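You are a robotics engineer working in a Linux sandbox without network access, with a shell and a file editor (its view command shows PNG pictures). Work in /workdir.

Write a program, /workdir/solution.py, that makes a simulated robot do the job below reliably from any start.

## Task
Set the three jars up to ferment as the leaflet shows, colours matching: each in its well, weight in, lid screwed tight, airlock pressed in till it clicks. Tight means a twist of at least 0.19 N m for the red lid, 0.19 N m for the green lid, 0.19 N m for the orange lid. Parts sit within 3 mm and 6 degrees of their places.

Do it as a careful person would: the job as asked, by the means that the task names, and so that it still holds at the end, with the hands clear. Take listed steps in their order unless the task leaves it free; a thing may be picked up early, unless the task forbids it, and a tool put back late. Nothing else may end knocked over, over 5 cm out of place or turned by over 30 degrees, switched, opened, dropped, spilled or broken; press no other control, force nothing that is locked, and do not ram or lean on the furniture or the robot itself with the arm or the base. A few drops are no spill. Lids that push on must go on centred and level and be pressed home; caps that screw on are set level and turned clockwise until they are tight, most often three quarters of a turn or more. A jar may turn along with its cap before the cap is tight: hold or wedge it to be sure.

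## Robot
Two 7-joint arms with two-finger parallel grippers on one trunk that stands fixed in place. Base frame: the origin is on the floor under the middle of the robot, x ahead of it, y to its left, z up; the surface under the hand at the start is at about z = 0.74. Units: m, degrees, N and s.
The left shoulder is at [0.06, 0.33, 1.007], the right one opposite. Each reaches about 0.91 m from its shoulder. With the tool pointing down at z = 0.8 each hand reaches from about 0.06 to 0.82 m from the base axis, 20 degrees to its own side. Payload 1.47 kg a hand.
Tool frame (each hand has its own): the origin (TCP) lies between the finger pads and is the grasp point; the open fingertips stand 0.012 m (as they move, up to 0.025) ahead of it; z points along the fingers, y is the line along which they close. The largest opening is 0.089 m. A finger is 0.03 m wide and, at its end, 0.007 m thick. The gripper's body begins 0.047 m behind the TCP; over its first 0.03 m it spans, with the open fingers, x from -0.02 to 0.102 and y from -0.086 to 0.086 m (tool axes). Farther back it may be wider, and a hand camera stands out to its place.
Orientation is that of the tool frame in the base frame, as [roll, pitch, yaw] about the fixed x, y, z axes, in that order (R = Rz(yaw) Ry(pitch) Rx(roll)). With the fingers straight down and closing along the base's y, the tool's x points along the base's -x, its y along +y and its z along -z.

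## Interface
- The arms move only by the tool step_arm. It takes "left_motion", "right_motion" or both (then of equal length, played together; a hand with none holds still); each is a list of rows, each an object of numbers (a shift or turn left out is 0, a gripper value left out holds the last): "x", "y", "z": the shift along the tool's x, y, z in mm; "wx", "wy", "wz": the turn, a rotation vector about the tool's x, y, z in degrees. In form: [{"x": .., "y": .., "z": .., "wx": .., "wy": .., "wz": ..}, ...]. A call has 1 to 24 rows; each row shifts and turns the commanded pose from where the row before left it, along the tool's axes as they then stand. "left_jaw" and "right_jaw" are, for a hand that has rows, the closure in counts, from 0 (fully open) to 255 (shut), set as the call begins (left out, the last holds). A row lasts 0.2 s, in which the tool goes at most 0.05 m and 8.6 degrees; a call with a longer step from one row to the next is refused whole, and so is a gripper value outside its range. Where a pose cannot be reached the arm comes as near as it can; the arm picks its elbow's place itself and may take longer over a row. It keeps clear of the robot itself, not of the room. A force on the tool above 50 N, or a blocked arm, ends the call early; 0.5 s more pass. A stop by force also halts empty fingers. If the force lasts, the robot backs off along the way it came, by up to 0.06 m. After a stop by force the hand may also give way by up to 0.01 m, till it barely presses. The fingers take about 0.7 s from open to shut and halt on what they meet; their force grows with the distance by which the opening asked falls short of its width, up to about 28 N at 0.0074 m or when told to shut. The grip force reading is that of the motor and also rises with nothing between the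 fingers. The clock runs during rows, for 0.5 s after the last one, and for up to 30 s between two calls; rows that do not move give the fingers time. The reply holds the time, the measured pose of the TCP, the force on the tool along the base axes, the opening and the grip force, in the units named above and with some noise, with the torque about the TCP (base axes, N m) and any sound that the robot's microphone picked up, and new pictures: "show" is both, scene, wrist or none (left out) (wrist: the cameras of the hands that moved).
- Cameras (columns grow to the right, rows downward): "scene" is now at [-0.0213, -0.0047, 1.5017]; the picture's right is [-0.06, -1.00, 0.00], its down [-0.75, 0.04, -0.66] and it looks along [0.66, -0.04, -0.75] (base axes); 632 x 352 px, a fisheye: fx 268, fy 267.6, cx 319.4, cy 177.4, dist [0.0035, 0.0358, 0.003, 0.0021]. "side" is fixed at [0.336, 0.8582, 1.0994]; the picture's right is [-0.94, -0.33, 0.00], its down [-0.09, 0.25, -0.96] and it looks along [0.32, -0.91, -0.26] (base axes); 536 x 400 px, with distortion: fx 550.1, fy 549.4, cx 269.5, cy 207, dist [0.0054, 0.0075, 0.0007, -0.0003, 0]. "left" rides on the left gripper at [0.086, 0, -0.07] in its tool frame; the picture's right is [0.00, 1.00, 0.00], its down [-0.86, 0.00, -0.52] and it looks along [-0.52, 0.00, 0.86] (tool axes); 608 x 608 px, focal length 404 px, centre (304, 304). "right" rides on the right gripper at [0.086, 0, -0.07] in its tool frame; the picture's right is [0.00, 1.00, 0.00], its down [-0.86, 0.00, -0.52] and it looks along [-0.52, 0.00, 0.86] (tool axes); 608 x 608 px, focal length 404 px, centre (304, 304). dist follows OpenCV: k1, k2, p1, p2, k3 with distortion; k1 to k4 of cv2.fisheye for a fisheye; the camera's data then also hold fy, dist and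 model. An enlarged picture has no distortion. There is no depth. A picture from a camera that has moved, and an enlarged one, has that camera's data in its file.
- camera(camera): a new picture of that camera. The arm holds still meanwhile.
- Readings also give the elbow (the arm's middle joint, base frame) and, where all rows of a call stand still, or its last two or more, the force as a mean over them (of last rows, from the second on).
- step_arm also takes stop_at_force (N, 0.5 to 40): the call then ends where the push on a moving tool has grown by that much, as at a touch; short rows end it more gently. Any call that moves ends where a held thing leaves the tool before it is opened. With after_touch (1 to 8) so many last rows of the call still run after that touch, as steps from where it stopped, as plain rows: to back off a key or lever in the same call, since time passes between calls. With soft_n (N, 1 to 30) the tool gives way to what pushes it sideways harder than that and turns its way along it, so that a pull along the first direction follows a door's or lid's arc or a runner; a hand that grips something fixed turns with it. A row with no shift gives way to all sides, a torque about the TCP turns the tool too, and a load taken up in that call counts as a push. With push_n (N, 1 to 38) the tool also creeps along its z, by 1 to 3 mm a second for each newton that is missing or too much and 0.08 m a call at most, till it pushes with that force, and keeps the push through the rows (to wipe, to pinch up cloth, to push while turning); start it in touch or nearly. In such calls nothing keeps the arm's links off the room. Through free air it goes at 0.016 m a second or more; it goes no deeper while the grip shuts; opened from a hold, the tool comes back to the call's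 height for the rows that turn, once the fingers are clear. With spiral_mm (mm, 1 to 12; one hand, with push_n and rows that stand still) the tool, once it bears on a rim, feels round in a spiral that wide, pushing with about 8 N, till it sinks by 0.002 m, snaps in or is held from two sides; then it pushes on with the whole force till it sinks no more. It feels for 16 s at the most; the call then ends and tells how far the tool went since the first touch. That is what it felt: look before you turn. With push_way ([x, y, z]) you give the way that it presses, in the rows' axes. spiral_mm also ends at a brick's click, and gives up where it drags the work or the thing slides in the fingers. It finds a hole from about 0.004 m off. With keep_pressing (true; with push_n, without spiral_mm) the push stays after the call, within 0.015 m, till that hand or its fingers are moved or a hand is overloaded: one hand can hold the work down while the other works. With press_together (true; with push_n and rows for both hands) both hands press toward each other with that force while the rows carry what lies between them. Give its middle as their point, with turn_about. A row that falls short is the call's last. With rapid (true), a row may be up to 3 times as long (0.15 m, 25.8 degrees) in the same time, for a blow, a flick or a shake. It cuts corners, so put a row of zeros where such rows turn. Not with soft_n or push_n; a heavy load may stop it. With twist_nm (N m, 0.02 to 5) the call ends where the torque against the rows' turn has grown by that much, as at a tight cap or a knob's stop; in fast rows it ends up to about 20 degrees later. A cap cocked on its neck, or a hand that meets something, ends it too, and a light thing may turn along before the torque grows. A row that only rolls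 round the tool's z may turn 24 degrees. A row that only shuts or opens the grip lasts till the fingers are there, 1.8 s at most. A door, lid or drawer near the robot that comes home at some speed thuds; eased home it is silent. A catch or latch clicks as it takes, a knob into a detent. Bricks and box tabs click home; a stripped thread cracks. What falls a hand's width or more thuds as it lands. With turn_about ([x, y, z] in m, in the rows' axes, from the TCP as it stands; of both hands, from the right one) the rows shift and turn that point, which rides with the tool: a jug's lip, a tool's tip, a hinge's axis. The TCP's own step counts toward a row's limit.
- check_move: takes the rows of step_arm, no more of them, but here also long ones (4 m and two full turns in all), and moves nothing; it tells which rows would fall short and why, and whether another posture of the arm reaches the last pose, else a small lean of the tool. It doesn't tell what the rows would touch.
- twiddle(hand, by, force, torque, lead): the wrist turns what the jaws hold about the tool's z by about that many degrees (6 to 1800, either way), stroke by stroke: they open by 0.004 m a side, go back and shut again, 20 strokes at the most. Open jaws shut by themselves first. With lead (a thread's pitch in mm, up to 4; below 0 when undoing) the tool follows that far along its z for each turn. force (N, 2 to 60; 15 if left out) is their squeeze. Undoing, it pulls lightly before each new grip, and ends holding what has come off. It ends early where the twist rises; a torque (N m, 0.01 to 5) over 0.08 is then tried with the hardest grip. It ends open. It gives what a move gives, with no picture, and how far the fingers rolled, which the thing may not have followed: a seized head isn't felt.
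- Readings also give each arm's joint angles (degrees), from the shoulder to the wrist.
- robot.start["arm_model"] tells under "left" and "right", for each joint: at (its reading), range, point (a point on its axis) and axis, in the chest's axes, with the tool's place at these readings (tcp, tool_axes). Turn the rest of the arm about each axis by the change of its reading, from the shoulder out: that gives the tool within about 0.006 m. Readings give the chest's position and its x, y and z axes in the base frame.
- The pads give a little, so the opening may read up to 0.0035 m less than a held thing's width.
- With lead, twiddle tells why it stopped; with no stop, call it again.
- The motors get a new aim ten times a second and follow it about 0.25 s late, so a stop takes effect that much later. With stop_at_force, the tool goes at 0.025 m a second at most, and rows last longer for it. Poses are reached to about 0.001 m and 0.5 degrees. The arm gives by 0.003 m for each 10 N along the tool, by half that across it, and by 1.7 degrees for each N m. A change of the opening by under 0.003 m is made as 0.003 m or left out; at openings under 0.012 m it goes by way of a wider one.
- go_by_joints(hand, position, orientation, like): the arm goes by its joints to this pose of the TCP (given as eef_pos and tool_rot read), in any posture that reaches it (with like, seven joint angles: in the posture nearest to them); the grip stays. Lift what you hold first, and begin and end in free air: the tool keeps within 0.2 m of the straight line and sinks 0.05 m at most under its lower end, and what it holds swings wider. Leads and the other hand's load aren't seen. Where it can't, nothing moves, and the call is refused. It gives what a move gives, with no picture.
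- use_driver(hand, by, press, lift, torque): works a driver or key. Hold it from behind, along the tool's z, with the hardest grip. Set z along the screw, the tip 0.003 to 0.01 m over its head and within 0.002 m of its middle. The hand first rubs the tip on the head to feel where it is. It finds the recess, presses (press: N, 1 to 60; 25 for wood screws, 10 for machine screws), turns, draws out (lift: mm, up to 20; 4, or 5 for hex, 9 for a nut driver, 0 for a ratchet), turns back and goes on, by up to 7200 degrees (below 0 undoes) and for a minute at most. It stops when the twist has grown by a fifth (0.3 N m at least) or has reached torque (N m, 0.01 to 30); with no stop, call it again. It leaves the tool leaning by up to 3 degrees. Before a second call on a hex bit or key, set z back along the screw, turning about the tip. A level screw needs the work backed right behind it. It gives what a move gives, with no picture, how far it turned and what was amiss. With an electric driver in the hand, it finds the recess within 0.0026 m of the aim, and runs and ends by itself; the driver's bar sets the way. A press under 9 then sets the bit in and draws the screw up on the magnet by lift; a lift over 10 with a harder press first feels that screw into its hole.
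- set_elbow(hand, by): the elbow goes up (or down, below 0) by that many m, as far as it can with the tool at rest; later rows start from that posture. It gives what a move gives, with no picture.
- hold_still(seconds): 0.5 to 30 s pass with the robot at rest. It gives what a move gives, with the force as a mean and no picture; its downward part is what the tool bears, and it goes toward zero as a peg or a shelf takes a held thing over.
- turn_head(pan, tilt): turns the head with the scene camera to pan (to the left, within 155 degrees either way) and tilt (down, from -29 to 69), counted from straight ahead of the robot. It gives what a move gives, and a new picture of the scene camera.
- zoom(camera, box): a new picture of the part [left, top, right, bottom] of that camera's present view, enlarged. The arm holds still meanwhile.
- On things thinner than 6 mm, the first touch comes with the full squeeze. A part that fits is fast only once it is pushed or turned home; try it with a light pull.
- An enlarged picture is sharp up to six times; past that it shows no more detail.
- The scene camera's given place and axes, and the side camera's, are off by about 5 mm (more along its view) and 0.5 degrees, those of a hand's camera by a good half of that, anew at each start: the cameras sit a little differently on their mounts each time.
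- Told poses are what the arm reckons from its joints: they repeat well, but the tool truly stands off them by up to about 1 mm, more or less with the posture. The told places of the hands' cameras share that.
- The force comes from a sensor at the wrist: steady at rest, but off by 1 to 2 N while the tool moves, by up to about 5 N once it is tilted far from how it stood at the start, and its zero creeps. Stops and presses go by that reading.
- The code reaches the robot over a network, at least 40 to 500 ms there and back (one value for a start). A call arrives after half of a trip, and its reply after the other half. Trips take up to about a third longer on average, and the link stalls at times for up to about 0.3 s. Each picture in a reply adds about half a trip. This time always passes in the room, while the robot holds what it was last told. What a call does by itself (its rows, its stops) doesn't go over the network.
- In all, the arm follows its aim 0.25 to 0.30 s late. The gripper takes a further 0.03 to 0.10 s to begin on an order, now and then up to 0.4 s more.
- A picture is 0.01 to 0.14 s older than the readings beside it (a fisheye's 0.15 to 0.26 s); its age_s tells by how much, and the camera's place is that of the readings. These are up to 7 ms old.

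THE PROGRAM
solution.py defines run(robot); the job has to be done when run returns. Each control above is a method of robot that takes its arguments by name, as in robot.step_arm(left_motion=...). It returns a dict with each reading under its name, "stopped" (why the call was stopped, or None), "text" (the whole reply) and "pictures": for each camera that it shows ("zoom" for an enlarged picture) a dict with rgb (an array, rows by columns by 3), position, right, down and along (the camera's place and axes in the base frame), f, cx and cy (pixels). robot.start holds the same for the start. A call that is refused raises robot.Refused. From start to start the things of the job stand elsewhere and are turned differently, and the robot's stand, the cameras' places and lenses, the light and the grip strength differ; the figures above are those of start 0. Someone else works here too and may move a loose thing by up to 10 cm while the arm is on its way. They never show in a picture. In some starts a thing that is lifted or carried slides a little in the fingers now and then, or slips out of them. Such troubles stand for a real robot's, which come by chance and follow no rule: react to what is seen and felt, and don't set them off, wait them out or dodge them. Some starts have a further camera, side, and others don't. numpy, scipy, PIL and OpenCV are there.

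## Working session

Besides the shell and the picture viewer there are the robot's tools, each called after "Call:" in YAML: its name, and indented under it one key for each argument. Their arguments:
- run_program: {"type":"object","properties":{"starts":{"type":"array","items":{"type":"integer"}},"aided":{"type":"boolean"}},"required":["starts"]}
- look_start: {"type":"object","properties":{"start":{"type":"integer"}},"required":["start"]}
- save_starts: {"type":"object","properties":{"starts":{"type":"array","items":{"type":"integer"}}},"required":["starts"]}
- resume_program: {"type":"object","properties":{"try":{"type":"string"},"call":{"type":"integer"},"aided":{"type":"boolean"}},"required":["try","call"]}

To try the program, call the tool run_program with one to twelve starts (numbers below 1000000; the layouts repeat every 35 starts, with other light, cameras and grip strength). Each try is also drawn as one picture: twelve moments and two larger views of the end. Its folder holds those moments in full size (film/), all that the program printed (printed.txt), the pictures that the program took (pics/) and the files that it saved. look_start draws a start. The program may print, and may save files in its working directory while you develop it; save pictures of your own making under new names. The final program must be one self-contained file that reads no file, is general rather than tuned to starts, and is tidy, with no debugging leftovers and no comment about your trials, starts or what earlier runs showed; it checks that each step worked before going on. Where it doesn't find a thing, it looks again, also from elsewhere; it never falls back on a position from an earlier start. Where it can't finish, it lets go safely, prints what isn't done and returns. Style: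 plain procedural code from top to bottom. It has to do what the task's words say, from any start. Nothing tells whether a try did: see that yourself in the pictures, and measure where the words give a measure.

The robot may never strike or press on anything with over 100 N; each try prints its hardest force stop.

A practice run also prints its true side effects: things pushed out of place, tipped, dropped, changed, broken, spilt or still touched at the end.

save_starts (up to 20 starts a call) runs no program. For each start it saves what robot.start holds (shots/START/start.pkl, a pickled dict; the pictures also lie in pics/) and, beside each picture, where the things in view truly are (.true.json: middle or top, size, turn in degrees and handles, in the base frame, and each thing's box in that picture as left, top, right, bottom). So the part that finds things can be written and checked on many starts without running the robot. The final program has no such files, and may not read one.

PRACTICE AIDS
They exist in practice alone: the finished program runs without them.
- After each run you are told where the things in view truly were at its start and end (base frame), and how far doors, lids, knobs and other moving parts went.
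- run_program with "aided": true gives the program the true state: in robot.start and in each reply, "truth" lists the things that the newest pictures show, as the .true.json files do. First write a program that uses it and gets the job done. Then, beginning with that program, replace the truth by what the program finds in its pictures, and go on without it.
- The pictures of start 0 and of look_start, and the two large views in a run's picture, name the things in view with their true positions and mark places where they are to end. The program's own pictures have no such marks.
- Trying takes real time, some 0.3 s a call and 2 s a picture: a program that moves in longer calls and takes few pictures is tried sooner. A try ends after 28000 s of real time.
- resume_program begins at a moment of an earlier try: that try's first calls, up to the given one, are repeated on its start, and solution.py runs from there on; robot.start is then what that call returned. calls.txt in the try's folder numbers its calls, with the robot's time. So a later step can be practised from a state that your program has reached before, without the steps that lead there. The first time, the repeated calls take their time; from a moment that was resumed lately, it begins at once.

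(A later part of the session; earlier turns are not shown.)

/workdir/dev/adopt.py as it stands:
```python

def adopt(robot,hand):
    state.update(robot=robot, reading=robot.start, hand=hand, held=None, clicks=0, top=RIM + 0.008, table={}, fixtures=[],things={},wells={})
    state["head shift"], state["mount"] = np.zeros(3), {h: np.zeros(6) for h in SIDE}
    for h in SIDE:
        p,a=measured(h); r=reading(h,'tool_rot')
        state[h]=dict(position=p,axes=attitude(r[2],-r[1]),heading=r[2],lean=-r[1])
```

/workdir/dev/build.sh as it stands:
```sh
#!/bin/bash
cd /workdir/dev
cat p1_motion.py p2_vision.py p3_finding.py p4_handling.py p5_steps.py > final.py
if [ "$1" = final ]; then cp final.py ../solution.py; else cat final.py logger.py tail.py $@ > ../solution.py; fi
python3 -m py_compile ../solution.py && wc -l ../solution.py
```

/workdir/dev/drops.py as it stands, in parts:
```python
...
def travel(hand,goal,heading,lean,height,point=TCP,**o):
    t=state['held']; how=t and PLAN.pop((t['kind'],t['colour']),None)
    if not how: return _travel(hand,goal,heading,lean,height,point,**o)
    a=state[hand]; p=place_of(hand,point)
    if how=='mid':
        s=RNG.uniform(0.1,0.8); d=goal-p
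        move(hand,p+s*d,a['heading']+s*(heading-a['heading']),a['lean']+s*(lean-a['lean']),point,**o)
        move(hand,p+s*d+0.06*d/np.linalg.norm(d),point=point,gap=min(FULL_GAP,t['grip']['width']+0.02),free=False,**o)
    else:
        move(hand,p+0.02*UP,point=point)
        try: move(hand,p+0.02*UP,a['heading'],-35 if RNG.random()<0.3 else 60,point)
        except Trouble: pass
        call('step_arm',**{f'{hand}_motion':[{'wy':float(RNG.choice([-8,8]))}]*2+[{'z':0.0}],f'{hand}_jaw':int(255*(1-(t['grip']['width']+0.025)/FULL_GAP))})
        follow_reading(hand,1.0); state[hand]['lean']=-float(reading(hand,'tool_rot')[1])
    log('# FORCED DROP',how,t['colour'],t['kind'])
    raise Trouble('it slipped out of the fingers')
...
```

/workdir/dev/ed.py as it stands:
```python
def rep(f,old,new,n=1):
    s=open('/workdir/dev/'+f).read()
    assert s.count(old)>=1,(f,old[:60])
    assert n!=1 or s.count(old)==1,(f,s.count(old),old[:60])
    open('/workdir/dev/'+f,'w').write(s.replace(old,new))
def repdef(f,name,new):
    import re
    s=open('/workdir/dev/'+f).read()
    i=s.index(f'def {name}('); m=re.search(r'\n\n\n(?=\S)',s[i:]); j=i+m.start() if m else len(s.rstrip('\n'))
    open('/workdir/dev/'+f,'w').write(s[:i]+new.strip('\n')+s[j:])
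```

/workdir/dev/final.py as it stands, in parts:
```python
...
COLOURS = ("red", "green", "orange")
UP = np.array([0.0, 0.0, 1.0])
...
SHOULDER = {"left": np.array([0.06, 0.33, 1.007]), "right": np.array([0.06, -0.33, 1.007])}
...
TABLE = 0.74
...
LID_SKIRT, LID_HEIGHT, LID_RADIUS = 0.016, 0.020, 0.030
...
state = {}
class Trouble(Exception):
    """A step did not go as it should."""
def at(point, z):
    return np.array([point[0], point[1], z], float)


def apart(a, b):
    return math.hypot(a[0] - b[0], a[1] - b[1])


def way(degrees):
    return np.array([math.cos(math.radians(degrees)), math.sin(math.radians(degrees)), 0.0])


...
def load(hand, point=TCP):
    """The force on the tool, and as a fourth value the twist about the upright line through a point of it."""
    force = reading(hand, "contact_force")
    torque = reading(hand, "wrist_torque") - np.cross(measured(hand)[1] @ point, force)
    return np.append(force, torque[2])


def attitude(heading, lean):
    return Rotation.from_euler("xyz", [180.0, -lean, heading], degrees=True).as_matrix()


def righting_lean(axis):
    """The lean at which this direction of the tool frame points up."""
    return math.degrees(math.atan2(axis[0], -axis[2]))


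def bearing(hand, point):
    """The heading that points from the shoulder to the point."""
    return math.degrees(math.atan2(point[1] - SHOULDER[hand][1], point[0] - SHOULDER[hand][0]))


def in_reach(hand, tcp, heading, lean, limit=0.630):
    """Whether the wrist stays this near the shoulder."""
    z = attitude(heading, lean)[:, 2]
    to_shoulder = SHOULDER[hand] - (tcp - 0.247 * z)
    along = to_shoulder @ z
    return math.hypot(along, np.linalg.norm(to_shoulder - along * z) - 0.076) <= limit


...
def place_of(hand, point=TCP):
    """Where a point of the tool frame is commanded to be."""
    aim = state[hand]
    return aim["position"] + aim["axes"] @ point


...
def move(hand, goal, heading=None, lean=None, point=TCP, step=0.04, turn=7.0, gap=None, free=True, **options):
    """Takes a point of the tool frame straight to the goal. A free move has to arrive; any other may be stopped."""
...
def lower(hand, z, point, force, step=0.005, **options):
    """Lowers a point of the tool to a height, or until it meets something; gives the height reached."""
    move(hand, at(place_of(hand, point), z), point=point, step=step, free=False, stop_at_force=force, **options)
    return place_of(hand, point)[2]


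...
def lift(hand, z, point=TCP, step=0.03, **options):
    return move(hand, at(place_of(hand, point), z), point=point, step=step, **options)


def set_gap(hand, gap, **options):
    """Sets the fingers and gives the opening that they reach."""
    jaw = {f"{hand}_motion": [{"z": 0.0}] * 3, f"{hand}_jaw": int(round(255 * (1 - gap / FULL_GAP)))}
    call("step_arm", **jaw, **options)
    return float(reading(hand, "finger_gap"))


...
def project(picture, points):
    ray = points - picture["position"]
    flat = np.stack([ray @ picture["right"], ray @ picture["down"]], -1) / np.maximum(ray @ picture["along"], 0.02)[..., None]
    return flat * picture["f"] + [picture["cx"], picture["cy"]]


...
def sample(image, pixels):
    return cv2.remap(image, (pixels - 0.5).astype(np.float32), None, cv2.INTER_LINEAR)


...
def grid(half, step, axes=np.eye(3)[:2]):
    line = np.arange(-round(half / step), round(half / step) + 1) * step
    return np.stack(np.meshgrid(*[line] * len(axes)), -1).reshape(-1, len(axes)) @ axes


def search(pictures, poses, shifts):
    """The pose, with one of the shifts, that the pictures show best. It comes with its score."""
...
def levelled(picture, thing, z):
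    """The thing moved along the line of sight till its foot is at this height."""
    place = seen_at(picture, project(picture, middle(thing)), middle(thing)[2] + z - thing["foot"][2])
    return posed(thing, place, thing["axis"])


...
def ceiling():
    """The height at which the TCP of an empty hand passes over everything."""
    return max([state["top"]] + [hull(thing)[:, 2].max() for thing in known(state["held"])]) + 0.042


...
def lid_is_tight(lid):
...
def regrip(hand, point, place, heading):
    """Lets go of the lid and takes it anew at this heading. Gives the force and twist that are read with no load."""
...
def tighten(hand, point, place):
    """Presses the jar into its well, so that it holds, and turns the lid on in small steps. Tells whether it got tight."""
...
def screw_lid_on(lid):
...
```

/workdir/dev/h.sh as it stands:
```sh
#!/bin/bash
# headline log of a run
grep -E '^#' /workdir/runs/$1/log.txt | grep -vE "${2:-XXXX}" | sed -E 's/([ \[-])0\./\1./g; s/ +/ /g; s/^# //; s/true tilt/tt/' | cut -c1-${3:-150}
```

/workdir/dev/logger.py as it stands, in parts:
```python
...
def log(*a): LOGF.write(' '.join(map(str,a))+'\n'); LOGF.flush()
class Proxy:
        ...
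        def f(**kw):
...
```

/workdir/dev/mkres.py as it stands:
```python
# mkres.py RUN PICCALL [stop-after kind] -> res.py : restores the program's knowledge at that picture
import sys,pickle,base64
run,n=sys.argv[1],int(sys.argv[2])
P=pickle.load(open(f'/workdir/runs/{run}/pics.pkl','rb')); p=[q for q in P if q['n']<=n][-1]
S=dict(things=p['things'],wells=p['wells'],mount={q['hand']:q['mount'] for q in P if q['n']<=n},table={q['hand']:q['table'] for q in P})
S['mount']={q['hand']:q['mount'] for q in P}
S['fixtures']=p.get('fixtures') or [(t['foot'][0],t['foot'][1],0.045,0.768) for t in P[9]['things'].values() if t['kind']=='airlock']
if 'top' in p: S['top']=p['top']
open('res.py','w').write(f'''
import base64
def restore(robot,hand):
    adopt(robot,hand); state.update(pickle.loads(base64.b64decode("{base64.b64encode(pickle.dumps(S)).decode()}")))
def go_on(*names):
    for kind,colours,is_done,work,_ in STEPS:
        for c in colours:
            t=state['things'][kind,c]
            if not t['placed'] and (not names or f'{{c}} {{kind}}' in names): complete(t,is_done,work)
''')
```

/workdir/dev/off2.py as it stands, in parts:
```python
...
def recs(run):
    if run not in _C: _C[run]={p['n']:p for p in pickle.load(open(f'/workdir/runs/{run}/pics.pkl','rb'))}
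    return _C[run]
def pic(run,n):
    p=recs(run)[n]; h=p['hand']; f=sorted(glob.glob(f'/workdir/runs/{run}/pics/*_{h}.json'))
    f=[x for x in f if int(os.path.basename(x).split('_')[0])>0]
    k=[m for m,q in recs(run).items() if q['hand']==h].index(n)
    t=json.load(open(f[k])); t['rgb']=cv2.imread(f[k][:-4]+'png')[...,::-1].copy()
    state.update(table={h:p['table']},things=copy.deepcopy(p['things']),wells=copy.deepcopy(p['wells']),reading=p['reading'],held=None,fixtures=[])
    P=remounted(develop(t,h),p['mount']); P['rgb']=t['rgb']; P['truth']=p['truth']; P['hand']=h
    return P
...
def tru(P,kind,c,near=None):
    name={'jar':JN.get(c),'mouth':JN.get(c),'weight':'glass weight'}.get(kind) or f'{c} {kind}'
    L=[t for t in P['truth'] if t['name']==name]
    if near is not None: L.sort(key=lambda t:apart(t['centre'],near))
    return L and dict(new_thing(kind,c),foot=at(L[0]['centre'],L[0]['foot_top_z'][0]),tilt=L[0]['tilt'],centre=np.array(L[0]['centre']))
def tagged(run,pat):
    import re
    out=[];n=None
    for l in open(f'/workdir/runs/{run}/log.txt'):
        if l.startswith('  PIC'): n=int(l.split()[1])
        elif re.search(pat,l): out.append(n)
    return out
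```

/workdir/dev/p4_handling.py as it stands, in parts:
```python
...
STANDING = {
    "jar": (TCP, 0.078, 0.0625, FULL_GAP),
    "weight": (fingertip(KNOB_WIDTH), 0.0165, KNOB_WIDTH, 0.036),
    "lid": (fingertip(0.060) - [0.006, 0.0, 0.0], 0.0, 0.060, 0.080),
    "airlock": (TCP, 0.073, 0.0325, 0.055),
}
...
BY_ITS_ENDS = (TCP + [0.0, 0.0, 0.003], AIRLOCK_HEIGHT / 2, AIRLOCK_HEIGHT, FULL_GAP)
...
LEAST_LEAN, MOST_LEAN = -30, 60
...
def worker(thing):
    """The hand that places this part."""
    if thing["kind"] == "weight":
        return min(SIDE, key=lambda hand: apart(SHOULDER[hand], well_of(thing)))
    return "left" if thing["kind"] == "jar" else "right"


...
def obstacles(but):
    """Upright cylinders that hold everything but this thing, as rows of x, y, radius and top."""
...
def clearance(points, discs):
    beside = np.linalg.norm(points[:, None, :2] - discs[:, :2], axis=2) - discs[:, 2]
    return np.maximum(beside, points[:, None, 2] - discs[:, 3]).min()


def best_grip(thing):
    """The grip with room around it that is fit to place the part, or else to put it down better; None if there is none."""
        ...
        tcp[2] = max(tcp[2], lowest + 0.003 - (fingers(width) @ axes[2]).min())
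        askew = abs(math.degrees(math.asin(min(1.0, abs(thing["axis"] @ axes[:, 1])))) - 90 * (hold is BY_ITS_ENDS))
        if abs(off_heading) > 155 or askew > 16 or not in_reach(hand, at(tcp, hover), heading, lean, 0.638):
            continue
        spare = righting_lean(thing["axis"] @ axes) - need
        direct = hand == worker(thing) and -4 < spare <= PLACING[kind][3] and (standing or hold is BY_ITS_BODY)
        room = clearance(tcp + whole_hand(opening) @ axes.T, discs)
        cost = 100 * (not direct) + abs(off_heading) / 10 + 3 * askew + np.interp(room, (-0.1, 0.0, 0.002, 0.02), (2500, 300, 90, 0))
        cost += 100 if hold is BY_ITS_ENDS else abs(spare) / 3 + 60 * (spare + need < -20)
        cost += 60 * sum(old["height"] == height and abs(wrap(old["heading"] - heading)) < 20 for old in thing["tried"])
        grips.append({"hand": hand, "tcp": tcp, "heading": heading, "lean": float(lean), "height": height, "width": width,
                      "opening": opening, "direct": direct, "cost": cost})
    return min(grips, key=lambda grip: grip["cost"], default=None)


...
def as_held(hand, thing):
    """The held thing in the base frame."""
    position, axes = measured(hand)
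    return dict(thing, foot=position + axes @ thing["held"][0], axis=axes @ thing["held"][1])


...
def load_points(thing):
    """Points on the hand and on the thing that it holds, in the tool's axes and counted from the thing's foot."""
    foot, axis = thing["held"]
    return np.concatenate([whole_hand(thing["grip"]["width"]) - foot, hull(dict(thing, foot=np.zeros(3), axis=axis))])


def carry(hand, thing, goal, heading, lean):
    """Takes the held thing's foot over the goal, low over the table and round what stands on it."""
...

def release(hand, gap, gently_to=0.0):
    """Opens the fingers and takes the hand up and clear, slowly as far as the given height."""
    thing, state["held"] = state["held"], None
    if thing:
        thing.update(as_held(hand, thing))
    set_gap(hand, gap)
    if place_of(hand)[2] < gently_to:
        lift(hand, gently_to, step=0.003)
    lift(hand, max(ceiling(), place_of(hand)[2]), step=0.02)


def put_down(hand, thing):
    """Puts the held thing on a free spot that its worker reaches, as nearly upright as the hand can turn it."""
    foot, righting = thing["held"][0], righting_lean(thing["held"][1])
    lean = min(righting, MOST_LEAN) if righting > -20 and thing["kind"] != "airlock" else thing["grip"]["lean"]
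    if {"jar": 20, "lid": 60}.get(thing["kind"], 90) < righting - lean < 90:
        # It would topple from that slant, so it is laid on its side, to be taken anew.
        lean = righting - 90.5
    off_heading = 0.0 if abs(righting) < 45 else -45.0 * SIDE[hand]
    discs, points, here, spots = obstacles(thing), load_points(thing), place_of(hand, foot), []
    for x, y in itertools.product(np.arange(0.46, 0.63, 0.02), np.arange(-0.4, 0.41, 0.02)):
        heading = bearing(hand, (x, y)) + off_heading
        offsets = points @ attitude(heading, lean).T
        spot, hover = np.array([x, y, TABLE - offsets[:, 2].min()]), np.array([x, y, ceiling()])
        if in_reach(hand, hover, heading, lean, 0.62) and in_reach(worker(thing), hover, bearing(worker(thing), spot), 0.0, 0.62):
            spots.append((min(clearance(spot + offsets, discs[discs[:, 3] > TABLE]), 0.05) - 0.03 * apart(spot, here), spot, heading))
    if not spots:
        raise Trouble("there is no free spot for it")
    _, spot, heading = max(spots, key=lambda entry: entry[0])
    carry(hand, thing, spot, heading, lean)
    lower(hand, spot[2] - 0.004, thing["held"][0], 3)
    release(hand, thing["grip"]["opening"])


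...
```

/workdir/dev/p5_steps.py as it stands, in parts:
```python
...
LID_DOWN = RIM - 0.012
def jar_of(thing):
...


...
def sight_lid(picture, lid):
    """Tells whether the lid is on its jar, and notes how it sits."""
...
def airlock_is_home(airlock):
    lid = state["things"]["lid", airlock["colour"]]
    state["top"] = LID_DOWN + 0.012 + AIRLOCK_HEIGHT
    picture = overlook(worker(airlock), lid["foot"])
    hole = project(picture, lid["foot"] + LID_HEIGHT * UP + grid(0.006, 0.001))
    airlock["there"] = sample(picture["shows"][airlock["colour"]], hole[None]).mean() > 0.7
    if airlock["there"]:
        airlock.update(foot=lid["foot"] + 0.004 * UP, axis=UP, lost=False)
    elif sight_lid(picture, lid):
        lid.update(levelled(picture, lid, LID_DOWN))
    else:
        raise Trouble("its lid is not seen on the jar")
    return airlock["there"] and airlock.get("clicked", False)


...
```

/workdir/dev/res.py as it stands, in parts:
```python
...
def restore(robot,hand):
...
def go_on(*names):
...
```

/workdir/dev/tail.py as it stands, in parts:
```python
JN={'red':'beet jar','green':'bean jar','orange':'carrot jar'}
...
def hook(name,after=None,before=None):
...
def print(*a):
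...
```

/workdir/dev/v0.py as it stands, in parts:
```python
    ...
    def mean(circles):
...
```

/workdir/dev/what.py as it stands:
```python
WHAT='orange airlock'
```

View /workdir/dev/m.png

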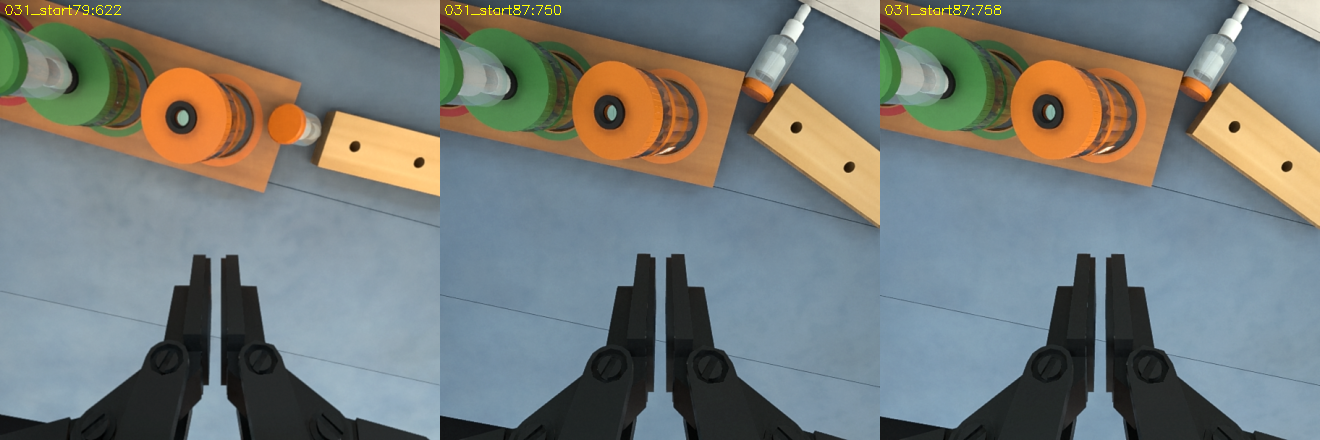

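```bash
cd /workdir/dev; python3 - <<'E'
from ed import *
rep('drops.py','''        s=RNG.uniform(0.1,0.8); d=goal-p
''','''        d=goal-p; L=np.linalg.norm(d); s=RNG.uniform(0.1,0.9)*max(0.0,1-0.05/L)
''')
rep('drops.py','p+s*d+0.06*d/np.linalg.norm(d)','p+s*d+min(0.05,L)*d/L')
rep('p4_handling.py','''        cost += 100 if hold is BY_ITS_ENDS else abs(spare) / 3 + 60 * (spare + need < -20)
''','''        if kind == "airlock" and not direct:
            cost += abs(lean) / 3 + 40 * (hold is BY_ITS_ENDS)
        else:
            cost += abs(spare) / 3 + 60 * (spare + need < -20)
''')
repdef('p4_handling.py','release','''def release(hand, gap, gently_to=0.0):
    """Opens the fingers and takes the hand up and clear, slowly as far as the given height."""
    thing, state["held"] = state["held"], None
    if thing:
        thing.update(as_held(hand, thing))
    set_gap(hand, gap)
    if place_of(hand)[2] < gently_to:
        lift(hand, gently_to, step=0.003)
    top = at(place_of(hand), max(ceiling(), place_of(hand)[2]))
    tops = [top - back * way(bearing(hand, top)) for back in np.arange(0.0, 0.15, 0.005)]
    move(hand, next((place for place in tops if in_reach(hand, place, state[hand]["heading"], state[hand]["lean"], 0.644)), top), step=0.02)''')
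repdef('p4_handling.py','put_down','''def free_spot(hand, thing, lean, off_heading):
    """The roomiest spot for the held thing's foot that both this hand and the thing's worker reach, or None."""
    discs, points, here, spots = obstacles(thing), load_points(thing), place_of(hand, thing["held"][0]), []
    for x, y in itertools.product(np.arange(0.46, 0.63, 0.02), np.arange(-0.4, 0.41, 0.02)):
        heading, hover = bearing(hand, (x, y)) + off_heading, np.array([x, y, ceiling()])
        if in_reach(hand, hover, heading, lean, 0.62) and in_reach(worker(thing), hover, bearing(worker(thing), hover), 0.0, 0.62):
            offsets = points @ attitude(heading, lean).T
            spot = np.array([x, y, TABLE - offsets[:, 2].min()])
            spots.append((min(clearance(spot + offsets, discs[discs[:, 3] > TABLE]), 0.05) - 0.03 * apart(spot, here), spot))
    room, spot = max(spots, key=lambda entry: entry[0], default=(0.0, None))
    return spot if room > 0 else None


def put_down(hand, thing):
    """Puts the held thing on a free spot, as nearly upright as the hand can turn it and facing so that it is easily taken."""
    righting = righting_lean(thing["held"][1])
    lean = min(righting, MOST_LEAN) if righting > -20 and thing["kind"] != "airlock" else thing["grip"]["lean"]
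    if {"jar": 20, "lid": 60}.get(thing["kind"], 90) < righting - lean < 90:
        # It would topple from that slant, so it is laid on its side, to be taken anew.
        lean = righting - 90.5
    options = []
    for off_heading in (0, 45, -45, 90, -90, 135, -135):
        spot = free_spot(hand, thing, lean, off_heading)
        if spot is not None:
            heading = bearing(hand, spot) + off_heading
            grip = best_grip(dict(thing, foot=spot, axis=attitude(heading, lean) @ thing["held"][1]))
            options.append((abs(off_heading) / 6 + (grip["cost"] if grip else 1000), spot, heading))
    if not options:
        raise Trouble("there is no free spot for it")
    _, spot, heading = min(options, key=lambda option: option[0])
    carry(hand, thing, spot, heading, lean)
    lower(hand, spot[2] - 0.004, thing["held"][0], 3)
    release(hand, thing["grip"]["opening"])''')
rep('p5_steps.py','''    hole = project(picture, lid["foot"] + LID_HEIGHT * UP + grid(0.006, 0.001))
''','''    seen = search([picture], [lid], grid(0.03, 0.001))
    hole = project(picture, seen["foot"] + LID_HEIGHT * UP + grid(0.006, 0.001))
''')
rep('p5_steps.py','''    elif sight_lid(picture, lid):
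        lid.update(levelled(picture, lid, LID_DOWN))
    else:
        raise Trouble("its lid is not seen on the jar")
''','''    elif apart(seen["foot"], jar_of(lid)["foot"]) < 0.01 and sight_lid(picture, lid):
        lid.update(levelled(picture, lid, LID_DOWN))
    else:
        raise Trouble("its lid is not seen in its place")
''')
E
cat > t36.py <<'E'
from off2 import *
z=attitude(-111.7,-20.3)[:,2]; ts=SHOULDER['right']-(np.array([0.8076,-0.1903,0.8712])-0.247*z); al=ts@z; print('reach at failure',math.hypot(al,np.linalg.norm(ts-al*z)-0.076))
R=collections.defaultdict(list)
for d in sorted(glob.glob('/workdir/runs/0[123][157]_start*')):
    run=os.path.basename(d)
    if not os.path.exists(d+'/pics.pkl') or run[:3] not in('021','027','031','015'): continue
    for c in COLOURS:
        for n in tagged(run,f'LOOK airlock_is_home \\w+ {c}')[:4]:
            P=pic(run,n); lid=state['things']['lid',c]; a=tru(P,'airlock',c)
            there=bool(a) and apart(a['centre'],lid['foot'])<0.01 and a['centre'][2]>0.88
            seen=search([P],[lid],grid(0.03,0.001)); hole=project(P,seen['foot']+LID_HEIGHT*UP+grid(0.006,0.001))
            R[c,there].append((round(float(sample(P['shows'][c],hole[None]).mean()),2),round(apart(seen['foot'],lid['foot'])*1000,1),f'{run}:{n}'))
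for k,v in sorted(R.items()): v.sort(); print(k,len(v),v[:2],v[-2:],'max shift',sorted(x[1] for x in v)[-8:])
E
python3 t36.py
```

```text
reach at failure 0.6488353170106005
('green', False) 42 [(0.0, 0.0, '015_start10:535'), (0.0, 0.0, '015_start16:448')] [(0.0, 1.4, '031_start81:608'), (0.0, 1.4, '031_start86:490')] max shift [1.0, 1.4, 1.4, 1.4, 1.4, 1.4, 1.4, 1.4]
('green', np.True_) 43 [(1.0, 0.0, '015_start10:580'), (1.0, 0.0, '015_start16:482')] [(1.0, 1.0, '031_start81:683'), (1.0, 1.0, '031_start87:731')] max shift [1.0, 1.0, 1.0, 1.0, 1.0, 1.0, 1.0, 1.0]
('orange', False) 46 [(0.0, 0.0, '015_start16:506'), (0.0, 0.0, '015_start17:596')] [(0.16, 30.6, '031_start87:758'), (0.17, 30.4, '031_start87:791')] max shift [1.4, 2.2, 24.2, 25.2, 25.2, 30.4, 30.6, 30.6]
('orange', np.True_) 33 [(0.72, 1.0, '021_start39:587'), (0.73, 1.0, '021_start39:561')] [(1.0, 1.4, '015_start16:557'), (1.0, 1.4, '031_start80:672')] max shift [1.0, 1.4, 1.4, 1.4, 1.4, 1.4, 1.4, 2.0]
('red', False) 41 [(0.0, 0.0, '021_start38:384'), (0.0, 0.0, '021_start39:412')] [(0.0, 42.4, '031_start76:626'), (0.0, 42.4, '031_start76:710')] max shift [1.0, 1.0, 1.4, 1.4, 42.4, 42.4, 42.4, 42.4]
('red', np.True_) 45 [(1.0, 0.0, '015_start9:451'), (1.0, 0.0, '021_start36:492')] [(1.0, 1.4, '027_start89:629'), (1.0, 2.2, '027_start89:654')] max shift [1.0, 1.0, 1.0, 1.0, 1.0, 1.4, 1.4, 2.2]
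```

```bash
cd /workdir/dev; sed -i 's/hole\[None\]).mean() > 0.7/hole[None]).mean() > 0.45/' p5_steps.py; ls ../runs/031_start76/pics | grep -c png; python3 - <<'E'
from off2 import *
print(len(recs('031_start76')), [n for n in recs('031_start76')][-60::6])
print(tagged('031_start71','LOOK lid_is_tight'))
E
ls ../runs/031_start76/pics | tail -4
cat > e14.py <<'E'
_call=call
LAST=[None]
def call(name,**k):
    if name=='step_arm' and TRACE: k['show']='wrist'
    r=_call(name,**k)
    if name=='step_arm' and TRACE:
        T=r.get('truth') or []
        J=[t for t in T if t['name']==JN[TRACE[-1]]]
        if J:
            j=J[0]; W=[w for w in T if 'weight' in w['name'] and apart(w['centre'],j['centre'])<0.012]
            rows=k['right_motion']; what='jaw%d'%k['right_jaw'] if 'right_jaw' in k else 'turn%d'%sum(q.get('wz',0) for q in rows) if abs(sum(q.get('wz',0) for q in rows))>2 else 'z%.1f'%sum(q.get('z',0) for q in rows)
            if W: log('# TR',state['robot'].n,what,'jar',*[int(round(v*1000)) for v in j['centre'][:2]],int(j['yaw']),j['tilt'],'w',*[int(round(v*1000)) for v in W[0]['centre'][:2]],int(W[0]['yaw']-j['yaw']))
    return r
TRACE=[]
hook('seat',None,lambda h,t,*a:TRACE.append(t['colour']))
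hook('screw_on',lambda *a:TRACE.clear())
def _run(robot):
    restore(robot,'right'); go_on(*WHAT)
E
```

```text
250
240 [888, 912, 939, 962, 984, 1006, 1028, 1052, 1076, 1103]
[226, 294, 296, 314, 393, 395, 469]
993_right.json
993_right.png
998_right.json
998_right.png
```

```bash
cd /workdir/dev; python3 - <<'E'
from ed import *
rep('off2.py',"""f=sorted(glob.glob(f'/workdir/runs/{run}/pics/*_{h}.json'))""","""f=sorted(glob.glob(f'/workdir/runs/{run}/pics/*_{h}.json'),key=lambda x:int(os.path.basename(x).split('_')[0]))""")
E
python3 mkres.py 031_start71 314; echo "WHAT=('green lid','orange lid')" > what.py; ./build.sh adopt.py res.py e14.py what.py
```

```text
1468 ../solution.py
```

Call:
resume_program:
  try: "031_start71"
  call: 314
  aided: true

```text
start 71: the program ran to its end; ended at 865 s after 138 calls; force stops 0; side effects: none; picture: runs/032_start71/film.png
truly, at the start (base frame, m): jar board middle [0.685, -0.045, 0.754], turned -86.0 degrees; beet jar middle [0.825, 0.263, 0.794], turned -49.0 degrees; glass weight middle [0.472, 0.3, 0.751], turned -110.0 degrees; bean jar middle [0.672, 0.309, 0.794], turned -122.0 degrees; glass weight middle [0.569, 0.276, 0.751], turned -78.0 degrees; carrot jar middle [0.677, 0.208, 0.794], turned -105.0 degrees; glass weight middle [0.574, 0.191, 0.751], turned -98.0 degrees; red lid middle [0.503, -0.345, 0.75], turned -87.0 degrees; red airlock middle [0.709, -0.372, 0.793], turned -83.0 degrees; green lid middle [0.595, -0.371, 0.75], turned -72.0 degrees; green airlock middle [0.717, -0.442, 0.793], turned -83.0 degrees; orange lid middle [0.542, -0.195, 0.75], turned -64.0 degrees; orange airlock middle [0.701, -0.303, 0.793], turned -83.0 degrees; airlock stand middle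 [0.709, -0.372, 0.754], turned -83.0 degrees
truly, at the end (base frame, m): jar board middle [0.686, -0.045, 0.754], turned -86.0 degrees; beet jar middle [0.678, 0.061, 0.802], turned -87.0 degrees; glass weight middle [0.686, -0.044, 0.829], turned -154.0 degrees; bean jar middle [0.686, -0.044, 0.802], turned -159.0 degrees; glass weight middle [0.678, 0.061, 0.829], turned -117.0 degrees; carrot jar middle [0.693, -0.15, 0.802], turned -80.0 degrees; glass weight middle [0.694, -0.151, 0.829], turned -132.0 degrees; red lid middle [0.678, 0.061, 0.854], turned -109.0 degrees; red airlock middle [0.709, -0.372, 0.793], turned -83.0 degrees; green lid middle [0.686, -0.044, 0.854], turned 57.0 degrees; green airlock middle [0.717, -0.442, 0.793], turned -83.0 degrees; orange lid middle [0.693, -0.15, 0.854], turned -102.0 degrees; orange airlock middle [0.701, -0.303, 0.793], turned -83.0 degrees; airlock stand middle [0.709, -0.372, 0.754], turned -83.0 degrees; leaflet middle [0.929, -0.209, 0.873], turned -82.0 degrees
calls 138 t 864.8 real 449 cpu 8
```

```bash
cd /workdir/dev; R=$(ls ../runs | tail -1); ./h.sh $R 'inspect|locate|grip|picked' 100 | awk '/^TR/{k=$5" "$6" "$10" "$11; if(k!=p){print}; p=k; next} {print}'
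```

```text
LOOK lid_is_tight False green
TR 11 z-56.2 jar 686 -45 -153 0 w 686 -46 5
TR 20 z21.2 jar 686 -45 -153 0 w 686 -45 5
TR 26 turn90 jar 687 -44 -155 0 w 687 -44 6
TR 27 z-4.5 jar 687 -44 -155 0 w 687 -45 6
TR 31 jaw255 jar 686 -44 -155 0 w 686 -45 6
TR 33 turn90 jar 687 -44 -156 0 w 687 -44 6
TR 34 z-4.5 jar 687 -44 -155 0 w 687 -45 5
TR 35 jaw43 jar 686 -45 -155 0 w 686 -45 5
TR 40 turn90 jar 687 -44 -157 0 w 687 -45 6
TR 42 jaw43 jar 687 -44 -157 0 w 686 -45 6
TR 46 z2.8 jar 686 -44 -157 0 w 686 -45 6
TR 47 turn90 jar 686 -45 -158 0 w 686 -45 6
TR 48 z-4.5 jar 686 -45 -158 0 w 686 -46 6
TR 49 jaw43 jar 686 -44 -159 0 w 686 -43 6
TR 54 turn90 jar 686 -44 -157 0 w 686 -44 5
TR 55 z-.3 jar 687 -45 -157 0 w 687 -44 6
TR 56 jaw43 jar 686 -44 -157 0 w 686 -44 6
TR 61 turn3 jar 687 -44 -158 0 w 686 -44 6
TR 62 turn3 jar 686 -44 -158 0 w 686 -44 6
TR 64 turn3 jar 687 -44 -159 0 w 686 -43 6
TR 65 turn3 jar 686 -44 -159 0 w 686 -44 5
tighten True [.1, .2, .2, .26, .27, .31] F [ .6 .6 18.7]
LOOK lid_is_tight True green lid [ .6861 -.0447 .8436] tilt .3 sc .85 sup 1.00 err [ .2 -.7 -.4] tt 
LOOK lid_is_tight False orange
TR 82 z-50.5 jar 694 -149 -81 0 w 695 -150 -52
TR 95 turn89 jar 695 -149 -83 0 w 695 -149 -51
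TR 102 turn89 jar 695 -149 -83 0 w 696 -149 -51
TR 104 jaw43 jar 695 -149 -83 0 w 695 -149 -51
TR 107 jaw255 jar 695 -149 -82 0 w 696 -149 -52
TR 108 z3.3 jar 695 -149 -82 0 w 695 -149 -52
TR 109 turn89 jar 695 -149 -83 0 w 695 -150 -51
TR 111 jaw43 jar 695 -149 -83 0 w 695 -149 -51
TR 114 jaw255 jar 695 -149 -83 0 w 695 -150 -51
TR 115 z3.4 jar 695 -149 -83 0 w 696 -149 -51
TR 121 jaw255 jar 695 -149 -83 0 w 696 -150 -51
TR 123 turn89 jar 694 -150 -79 0 w 695 -151 -51
TR 124 z-1.6 jar 694 -149 -78 0 w 695 -149 -52
TR 125 jaw43 jar 694 -148 -78 0 w 695 -149 -52
TR 128 jaw255 jar 694 -149 -78 0 w 695 -149 -52
TR 129 z10.1 jar 694 -148 -78 0 w 695 -149 -52
TR 130 turn3 jar 695 -148 -79 0 w 695 -149 -51
TR 131 turn3 jar 694 -148 -79 0 w 695 -149 -52
TR 132 turn3 jar 695 -148 -79 0 w 695 -149 -52
TR 134 z-17.9 jar 693 -150 -80 0 w 694 -151 -52
tighten True [.23, .22, .28, .33] F [-.4 .6 18.7]
LOOK lid_is_tight True orange lid [ .6937 -.151 .8439] tilt .3 sc .80 sup 1.00 err [ .7 -1. -.1] tt 
```

```bash
cd /workdir/dev; cat > e16.py <<'E'
def woff(c='green'):
    T=call('camera',camera='right')['truth']; j=[t for t in T if t['name']==JN[c]][0]
    w=[w for w in T if 'weight' in w['name'] and apart(w['centre'],j['centre'])<0.015][0]
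    d=(np.array(w['centre'])-j['centre'])*1000; return '%d,%d'%(round(d[0]),round(d[1])),int(j['yaw'])
def series(name,n,f):
    out=[woff()]
    for k in range(n): f(k); out.append(woff())
    log('# EXP',name,' '.join(o for o,_ in out),'| yaw',*[y for _,y in out])
_so=screw_on
def screw_on(hand,lid,place):
    _so(hand,lid,place)
    point,radial=STANDING['lid'][0],bearing(hand,place); rng=np.random.default_rng(1)
    series('grip',12,lambda k:regrip(hand,point,place,radial))
    series('grip off',12,lambda k:regrip(hand,point,place+0.0015*way(rng.uniform(0,360)),radial))
    def loosen(deg):
        regrip(hand,point,place,radial-30); move(hand,place-0.015*UP,point=point,step=0.003,free=False)
        move(hand,place-0.015*UP,radial-30+deg,point=point,turn=3,free=False); move(hand,place,point=point,step=0.003,free=False)
    def stroke(k):
        regrip(hand, point, place, radial + 45)
        move(hand, place - 0.0035 * UP, point=point, step=0.002, free=False)
        move(hand, place - 0.0045 * UP, radial - 45, point=point, free=False, twist_nm=0.1)
        move(hand, place, point=point, free=False); set_gap(hand,0.074)
    def both(k):
        if k%2==0: loosen(60); set_gap(hand,0.074)
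        else: stroke(k)
    series('loosen/stroke',16,both)
    def tl(k):
        if k%2==0: tighten(hand,point,place); set_gap(hand,0.074)
        else: loosen(25); set_gap(hand,0.074)
    series('tighten/loosen',16,tl)
def _run(robot):
    restore(robot,'right'); t=state['things']['lid','green']; lid_is_tight(t); screw_lid_on(t)
E
./build.sh adopt.py res.py e16.py
```

```text
1481 ../solution.py
```

Call:
resume_program:
  try: "031_start71"
  call: 314
  aided: true

```text
start 71: the program ran to its end; ended at 1394 s after 536 calls; force stops 0; side effects: none; picture: runs/033_start71/film.png
truly, at the start (base frame, m): jar board middle [0.685, -0.045, 0.754], turned -86.0 degrees; beet jar middle [0.825, 0.263, 0.794], turned -49.0 degrees; glass weight middle [0.472, 0.3, 0.751], turned -110.0 degrees; bean jar middle [0.672, 0.309, 0.794], turned -122.0 degrees; glass weight middle [0.569, 0.276, 0.751], turned -78.0 degrees; carrot jar middle [0.677, 0.208, 0.794], turned -105.0 degrees; glass weight middle [0.574, 0.191, 0.751], turned -98.0 degrees; red lid middle [0.503, -0.345, 0.75], turned -87.0 degrees; red airlock middle [0.709, -0.372, 0.793], turned -83.0 degrees; green lid middle [0.595, -0.371, 0.75], turned -72.0 degrees; green airlock middle [0.717, -0.442, 0.793], turned -83.0 degrees; orange lid middle [0.542, -0.195, 0.75], turned -64.0 degrees; orange airlock middle [0.701, -0.303, 0.793], turned -83.0 degrees; airlock stand middle [0.709, -0.372, 0.754], turned -83.0 degrees
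truly, at the end (base frame, m): jar board middle [0.689, -0.044, 0.754], turned -86.0 degrees; beet jar middle [0.681, 0.062, 0.802], turned -87.0 degrees; glass weight middle [0.689, -0.045, 0.829], turned -142.0 degrees; bean jar middle [0.689, -0.045, 0.802], turned -148.0 degrees; glass weight middle [0.681, 0.062, 0.829], turned -117.0 degrees; carrot jar middle [0.697, -0.149, 0.802], turned -81.0 degrees; glass weight middle [0.698, -0.149, 0.829], turned -133.0 degrees; red lid middle [0.681, 0.062, 0.854], turned -109.0 degrees; red airlock middle [0.709, -0.372, 0.793], turned -83.0 degrees; green lid middle [0.689, -0.045, 0.854], turned 94.0 degrees; green airlock middle [0.717, -0.442, 0.793], turned -83.0 degrees; orange lid middle [0.542, -0.195, 0.75], turned -64.0 degrees; orange airlock middle [0.701, -0.303, 0.793], turned -83.0 degrees; leaflet middle [0.929, -0.209, 0.873], turned -82.0 degrees; airlock stand middle [0.709, -0.372, 0.754], turned -83.0 degrees
calls 536 t 1394.3 real 1148 cpu 6
```

```bash
cd /workdir/dev; R=$(ls ../runs | tail -1); ./h.sh $R 'inspect|locate|^# grip|picked' 250
```

```text
tighten True [.17, .18, .25, .26, .31] F [-.9 .2 19.3]
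EXP grip 0,-1 0,0 0,0 0,-1 0,-1 0,-1 0,-1 0,-1 0,-1 0,-1 0,-1 0,-1 0,-1 | yaw -159 -158 -158 -158 -158 -158 -158 -158 -158 -158 -158 -158 -158
EXP grip off 0,-1 0,-1 0,-1 0,0 0,0 0,-1 0,-1 0,-1 0,-1 0,-1 0,0 0,-1 0,0 | yaw -158 -158 -158 -158 -158 -158 -158 -158 -158 -158 -158 -158 -158
EXP loosen/stroke 0,0 0,-1 0,-1 0,-1 0,0 0,0 0,-1 0,-1 0,-1 0,0 0,0 0,0 0,-1 1,-1 1,0 0,0 0,-1 | yaw -158 -157 -160 -158 -158 -156 -153 -153 -151 -150 -148 -146 -144 -143 -147 -146 -147
tighten True [.21, .19, .27, .3] F [-.9 1.3 18.7]
tighten True [.01, .11, .14, .19, .19, .19, .21, .31, .35] F [-.6 -.2 17.1]
tighten True [.06, .1, .14, .17, .23, .26, .19, .27, .36] F [-.9 .6 16.1]
tighten True [.05, .11, .11, .18, .22, .16, .27, .29] F [ .8 .4 17.8]
tighten True [.02, .06, .1, .15, .19, .12, .19, .25, .28, .28] F [ 1.5 .7 16.6]
tighten True [.1, .2, .19, .24, .28, .36] F [-.2 -.1 19.8]
tighten True [.07, .11, .13, .19, .22, .23, .19, .28, .31] F [ . -.4 16.3]
tighten True [.05, .05, .15, .17, .23, .26, .21, .25, .3] F [-1. -.3 17.5]
EXP tighten/loosen 0,-1 0,-1 0,-1 0,0 0,-1 0,0 1,0 0,0 0,0 0,0 0,-1 0,-1 0,-1 0,-1 1,-1 0,-1 0,0 | yaw -147 -150 -146 -149 -147 -150 -148 -150 -149 -151 -146 -149 -147 -149 -147 -150 -148
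```

```bash
cd /workdir/dev; cat > t37.py <<'E'
import sys,pickle,glob,re,numpy as np,os
JN={'red':'beet jar','green':'bean jar','orange':'carrot jar'}
rows=[]
for d in sorted(glob.glob('/workdir/runs/0[23][167]_start*')):
    if not os.path.exists(d+'/pics.pkl') or os.path.basename(d)[:3] not in ('021','026','027','031'): continue
    P={p['n']:p for p in pickle.load(open(d+'/pics.pkl','rb'))}
    def off(n,c):
        T=P[n]['truth']; j=[t for t in T if t['name']==JN[c]]
        if not j: return None
        j=j[0]; w=[w for w in T if 'weight' in w['name'] and np.hypot(*(np.array(w['centre'])-j['centre'])[:2])<0.012]
        return w and ((np.array(w[0]['centre'])-j['centre'])[:2]*1e3,j['yaw'],w[0]['yaw'])
    n=None; first={}; calls=[]
    for l in open(d+'/log.txt'):
        if l.startswith('  PIC'): n=int(l.split()[1])
        m=re.match(r'(\d+) \S+ r (\S+) (\S+) (\S+) \| .* F (\S+) (\S+) (\S+) T \S+ \S+ \S+ g (\S+)',l)
        if m: calls.append([float(v) for v in m.groups()])
        m=re.match(r'# LOOK lid_is_tight (\w+) (\w+)',l)
        if m and m[1]=='False': first[m[2]]=n; calls=[]
        if m and m[1]=='True':
            c=m[2]; a,b=off(first[c],c),off(n,c)
            if not a or not b: continue
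            t=np.radians(b[1]-a[1]); dr=b[0]-np.array([[np.cos(t),-np.sin(t)],[np.sin(t),np.cos(t)]])@a[0]
            C=np.array(calls); k=[i for i in range(len(C)-1) if abs(C[i,7]-0.06)<0.002 and C[i+1,7]>0.07 and C[i,3]>0.85]
            F=C[k,4:7]-C[np.array(k)+1,4:7]; mv=(C[np.array(k)+1,1:4]-C[k,1:4])*1e3
            rows.append((np.hypot(*dr),os.path.basename(d),c,b[1]-a[1],(b[2]-b[1])-(a[2]-a[1]),F[:,2].round(1).tolist(),np.hypot(F[:,0],F[:,1]).max(),np.hypot(*a[0]),np.hypot(*b[0])))
rows.sort(reverse=True)
for r in rows[:12]+rows[-8:]: print('%.1f'%r[0],*r[1:6],'lat %.1f'%r[6],'%.1f->%.1f'%r[7:])
D=np.array([r[0] for r in rows]); print(len(D),'rms/axis',np.sqrt((D**2).mean()/2))
for name,v in (('minFz',[min(r[5]) for r in rows]),('last',[r[5][-1] for r in rows]),('lat',[r[6] for r in rows]),('n',[len(r[5]) for r in rows]),('dyaw',[abs(r[3]) for r in rows])): print(name,np.corrcoef(D,v)[0,1].round(2),np.percentile(v,[10,50,90]).round(1))
print('before',np.sqrt(np.mean([r[7]**2 for r in rows])/2),'after',np.sqrt(np.mean([r[8]**2 for r in rows])/2))
E
python3 t37.py
```

```text
4.3 027_start89 green -20.0 1.0 [0.5, 1.0, 0.0, -0.1, 0.0, -0.2, -2.5] lat 2.8 1.0->3.6
2.7 031_start71 green -11.0 0.0 [0.1, 0.5, 0.7, 1.1, 1.4, -0.8, 0.0] lat 1.9 1.0->2.2
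2.6 027_start12 orange -16.0 0.0 [0.3, 0.2, 0.1, -0.4, -1.4, 0.2, -0.5] lat 1.7 1.0->2.2
2.4 031_start74 green -8.0 361.0 [0.3, -0.2, 0.6, -1.3, 0.0, -0.1, -0.2] lat 2.4 1.0->2.0
2.2 031_start71 orange -11.0 1.0 [0.3, 0.8, 0.2, 0.2, 0.2, 0.0, -0.5] lat 2.7 1.0->3.2
1.9 027_start12 green -3.0 0.0 [0.3, 0.6, 1.7, -0.1, 0.1, -2.1, 1.0] lat 2.6 2.2->1.0
1.8 031_start80 red -14.0 1.0 [0.4, 0.7, 0.4, 0.5, -1.8, 1.0, 0.3] lat 2.3 1.0->2.2
1.6 031_start71 red -14.0 0.0 [0.0, 0.3, 1.4, -0.3, 0.2, -1.7, 0.3] lat 2.3 1.0->1.0
1.6 027_start43 orange -10.0 1.0 [0.5, 0.4, 1.0, 0.6, -0.9, 0.7, 0.4] lat 2.6 1.0->2.2
1.5 027_start49 green -11.0 0.0 [0.3, 0.1, 0.0, 0.2, 1.3, -2.0, 0.0] lat 1.9 1.0->1.0
1.5 026_start77 orange -13.0 0.0 [0.4, -2.3, -0.1, 0.5, 1.1, -2.1, 0.0] lat 2.9 2.0->2.2
1.5 026_start53 red -3.0 1.0 [0.6, 0.3, -0.2, -0.1, -2.5, 0.5, 2.2] lat 2.6 1.0->1.0
0.0 027_start77 red 3.0 0.0 [0.2, 0.0, -0.1, 0.1, -2.6, -2.0, 0.1] lat 2.1 0.0->0.0
0.0 027_start53 red -14.0 -1.0 [0.5, 0.7, 0.1, 0.1, -0.2, -0.2, 1.3] lat 3.2 0.0->0.0
0.0 027_start53 orange -3.0 0.0 [0.1, 0.6, 1.1, 0.0, -0.4, 0.2, 0.0] lat 2.6 0.0->0.0
0.0 027_start48 orange -15.0 0.0 [0.3, 0.4, -2.8, 0.6, -0.1, -0.7, 0.5] lat 1.7 0.0->0.0
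0.0 026_start48 orange -6.0 0.0 [0.2, 0.3, 0.7, 0.1, 0.7, 0.3, 1.7] lat 1.8 0.0->0.0
0.0 021_start41 red -6.0 -1.0 [0.2, 0.3, 0.0, 0.8, -1.7, -0.3, 0.3] lat 1.9 0.0->0.0
0.0 021_start41 green -8.0 -1.0 [0.4, -0.1, 0.0, -2.5, 2.1, 0.0, 0.3] lat 3.3 0.0->0.0
0.0 021_start39 red -4.0 1.0 [0.5, 0.3, 0.8, 0.2, 0.0, 0.5, 0.9] lat 2.6 0.0->0.0
92 rms/axis 0.7984305958321264
minFz -0.02 [-2.6 -1.7 -0.1]
last -0.28 [-0.2  0.2  1.9]
lat 0.11 [1.8 2.4 3. ]
n -0.06 [7. 7. 7.]
dyaw 0.2 [ 3.  7. 14.]
before 0.8275159265510545 after 0.9583727150068302
```

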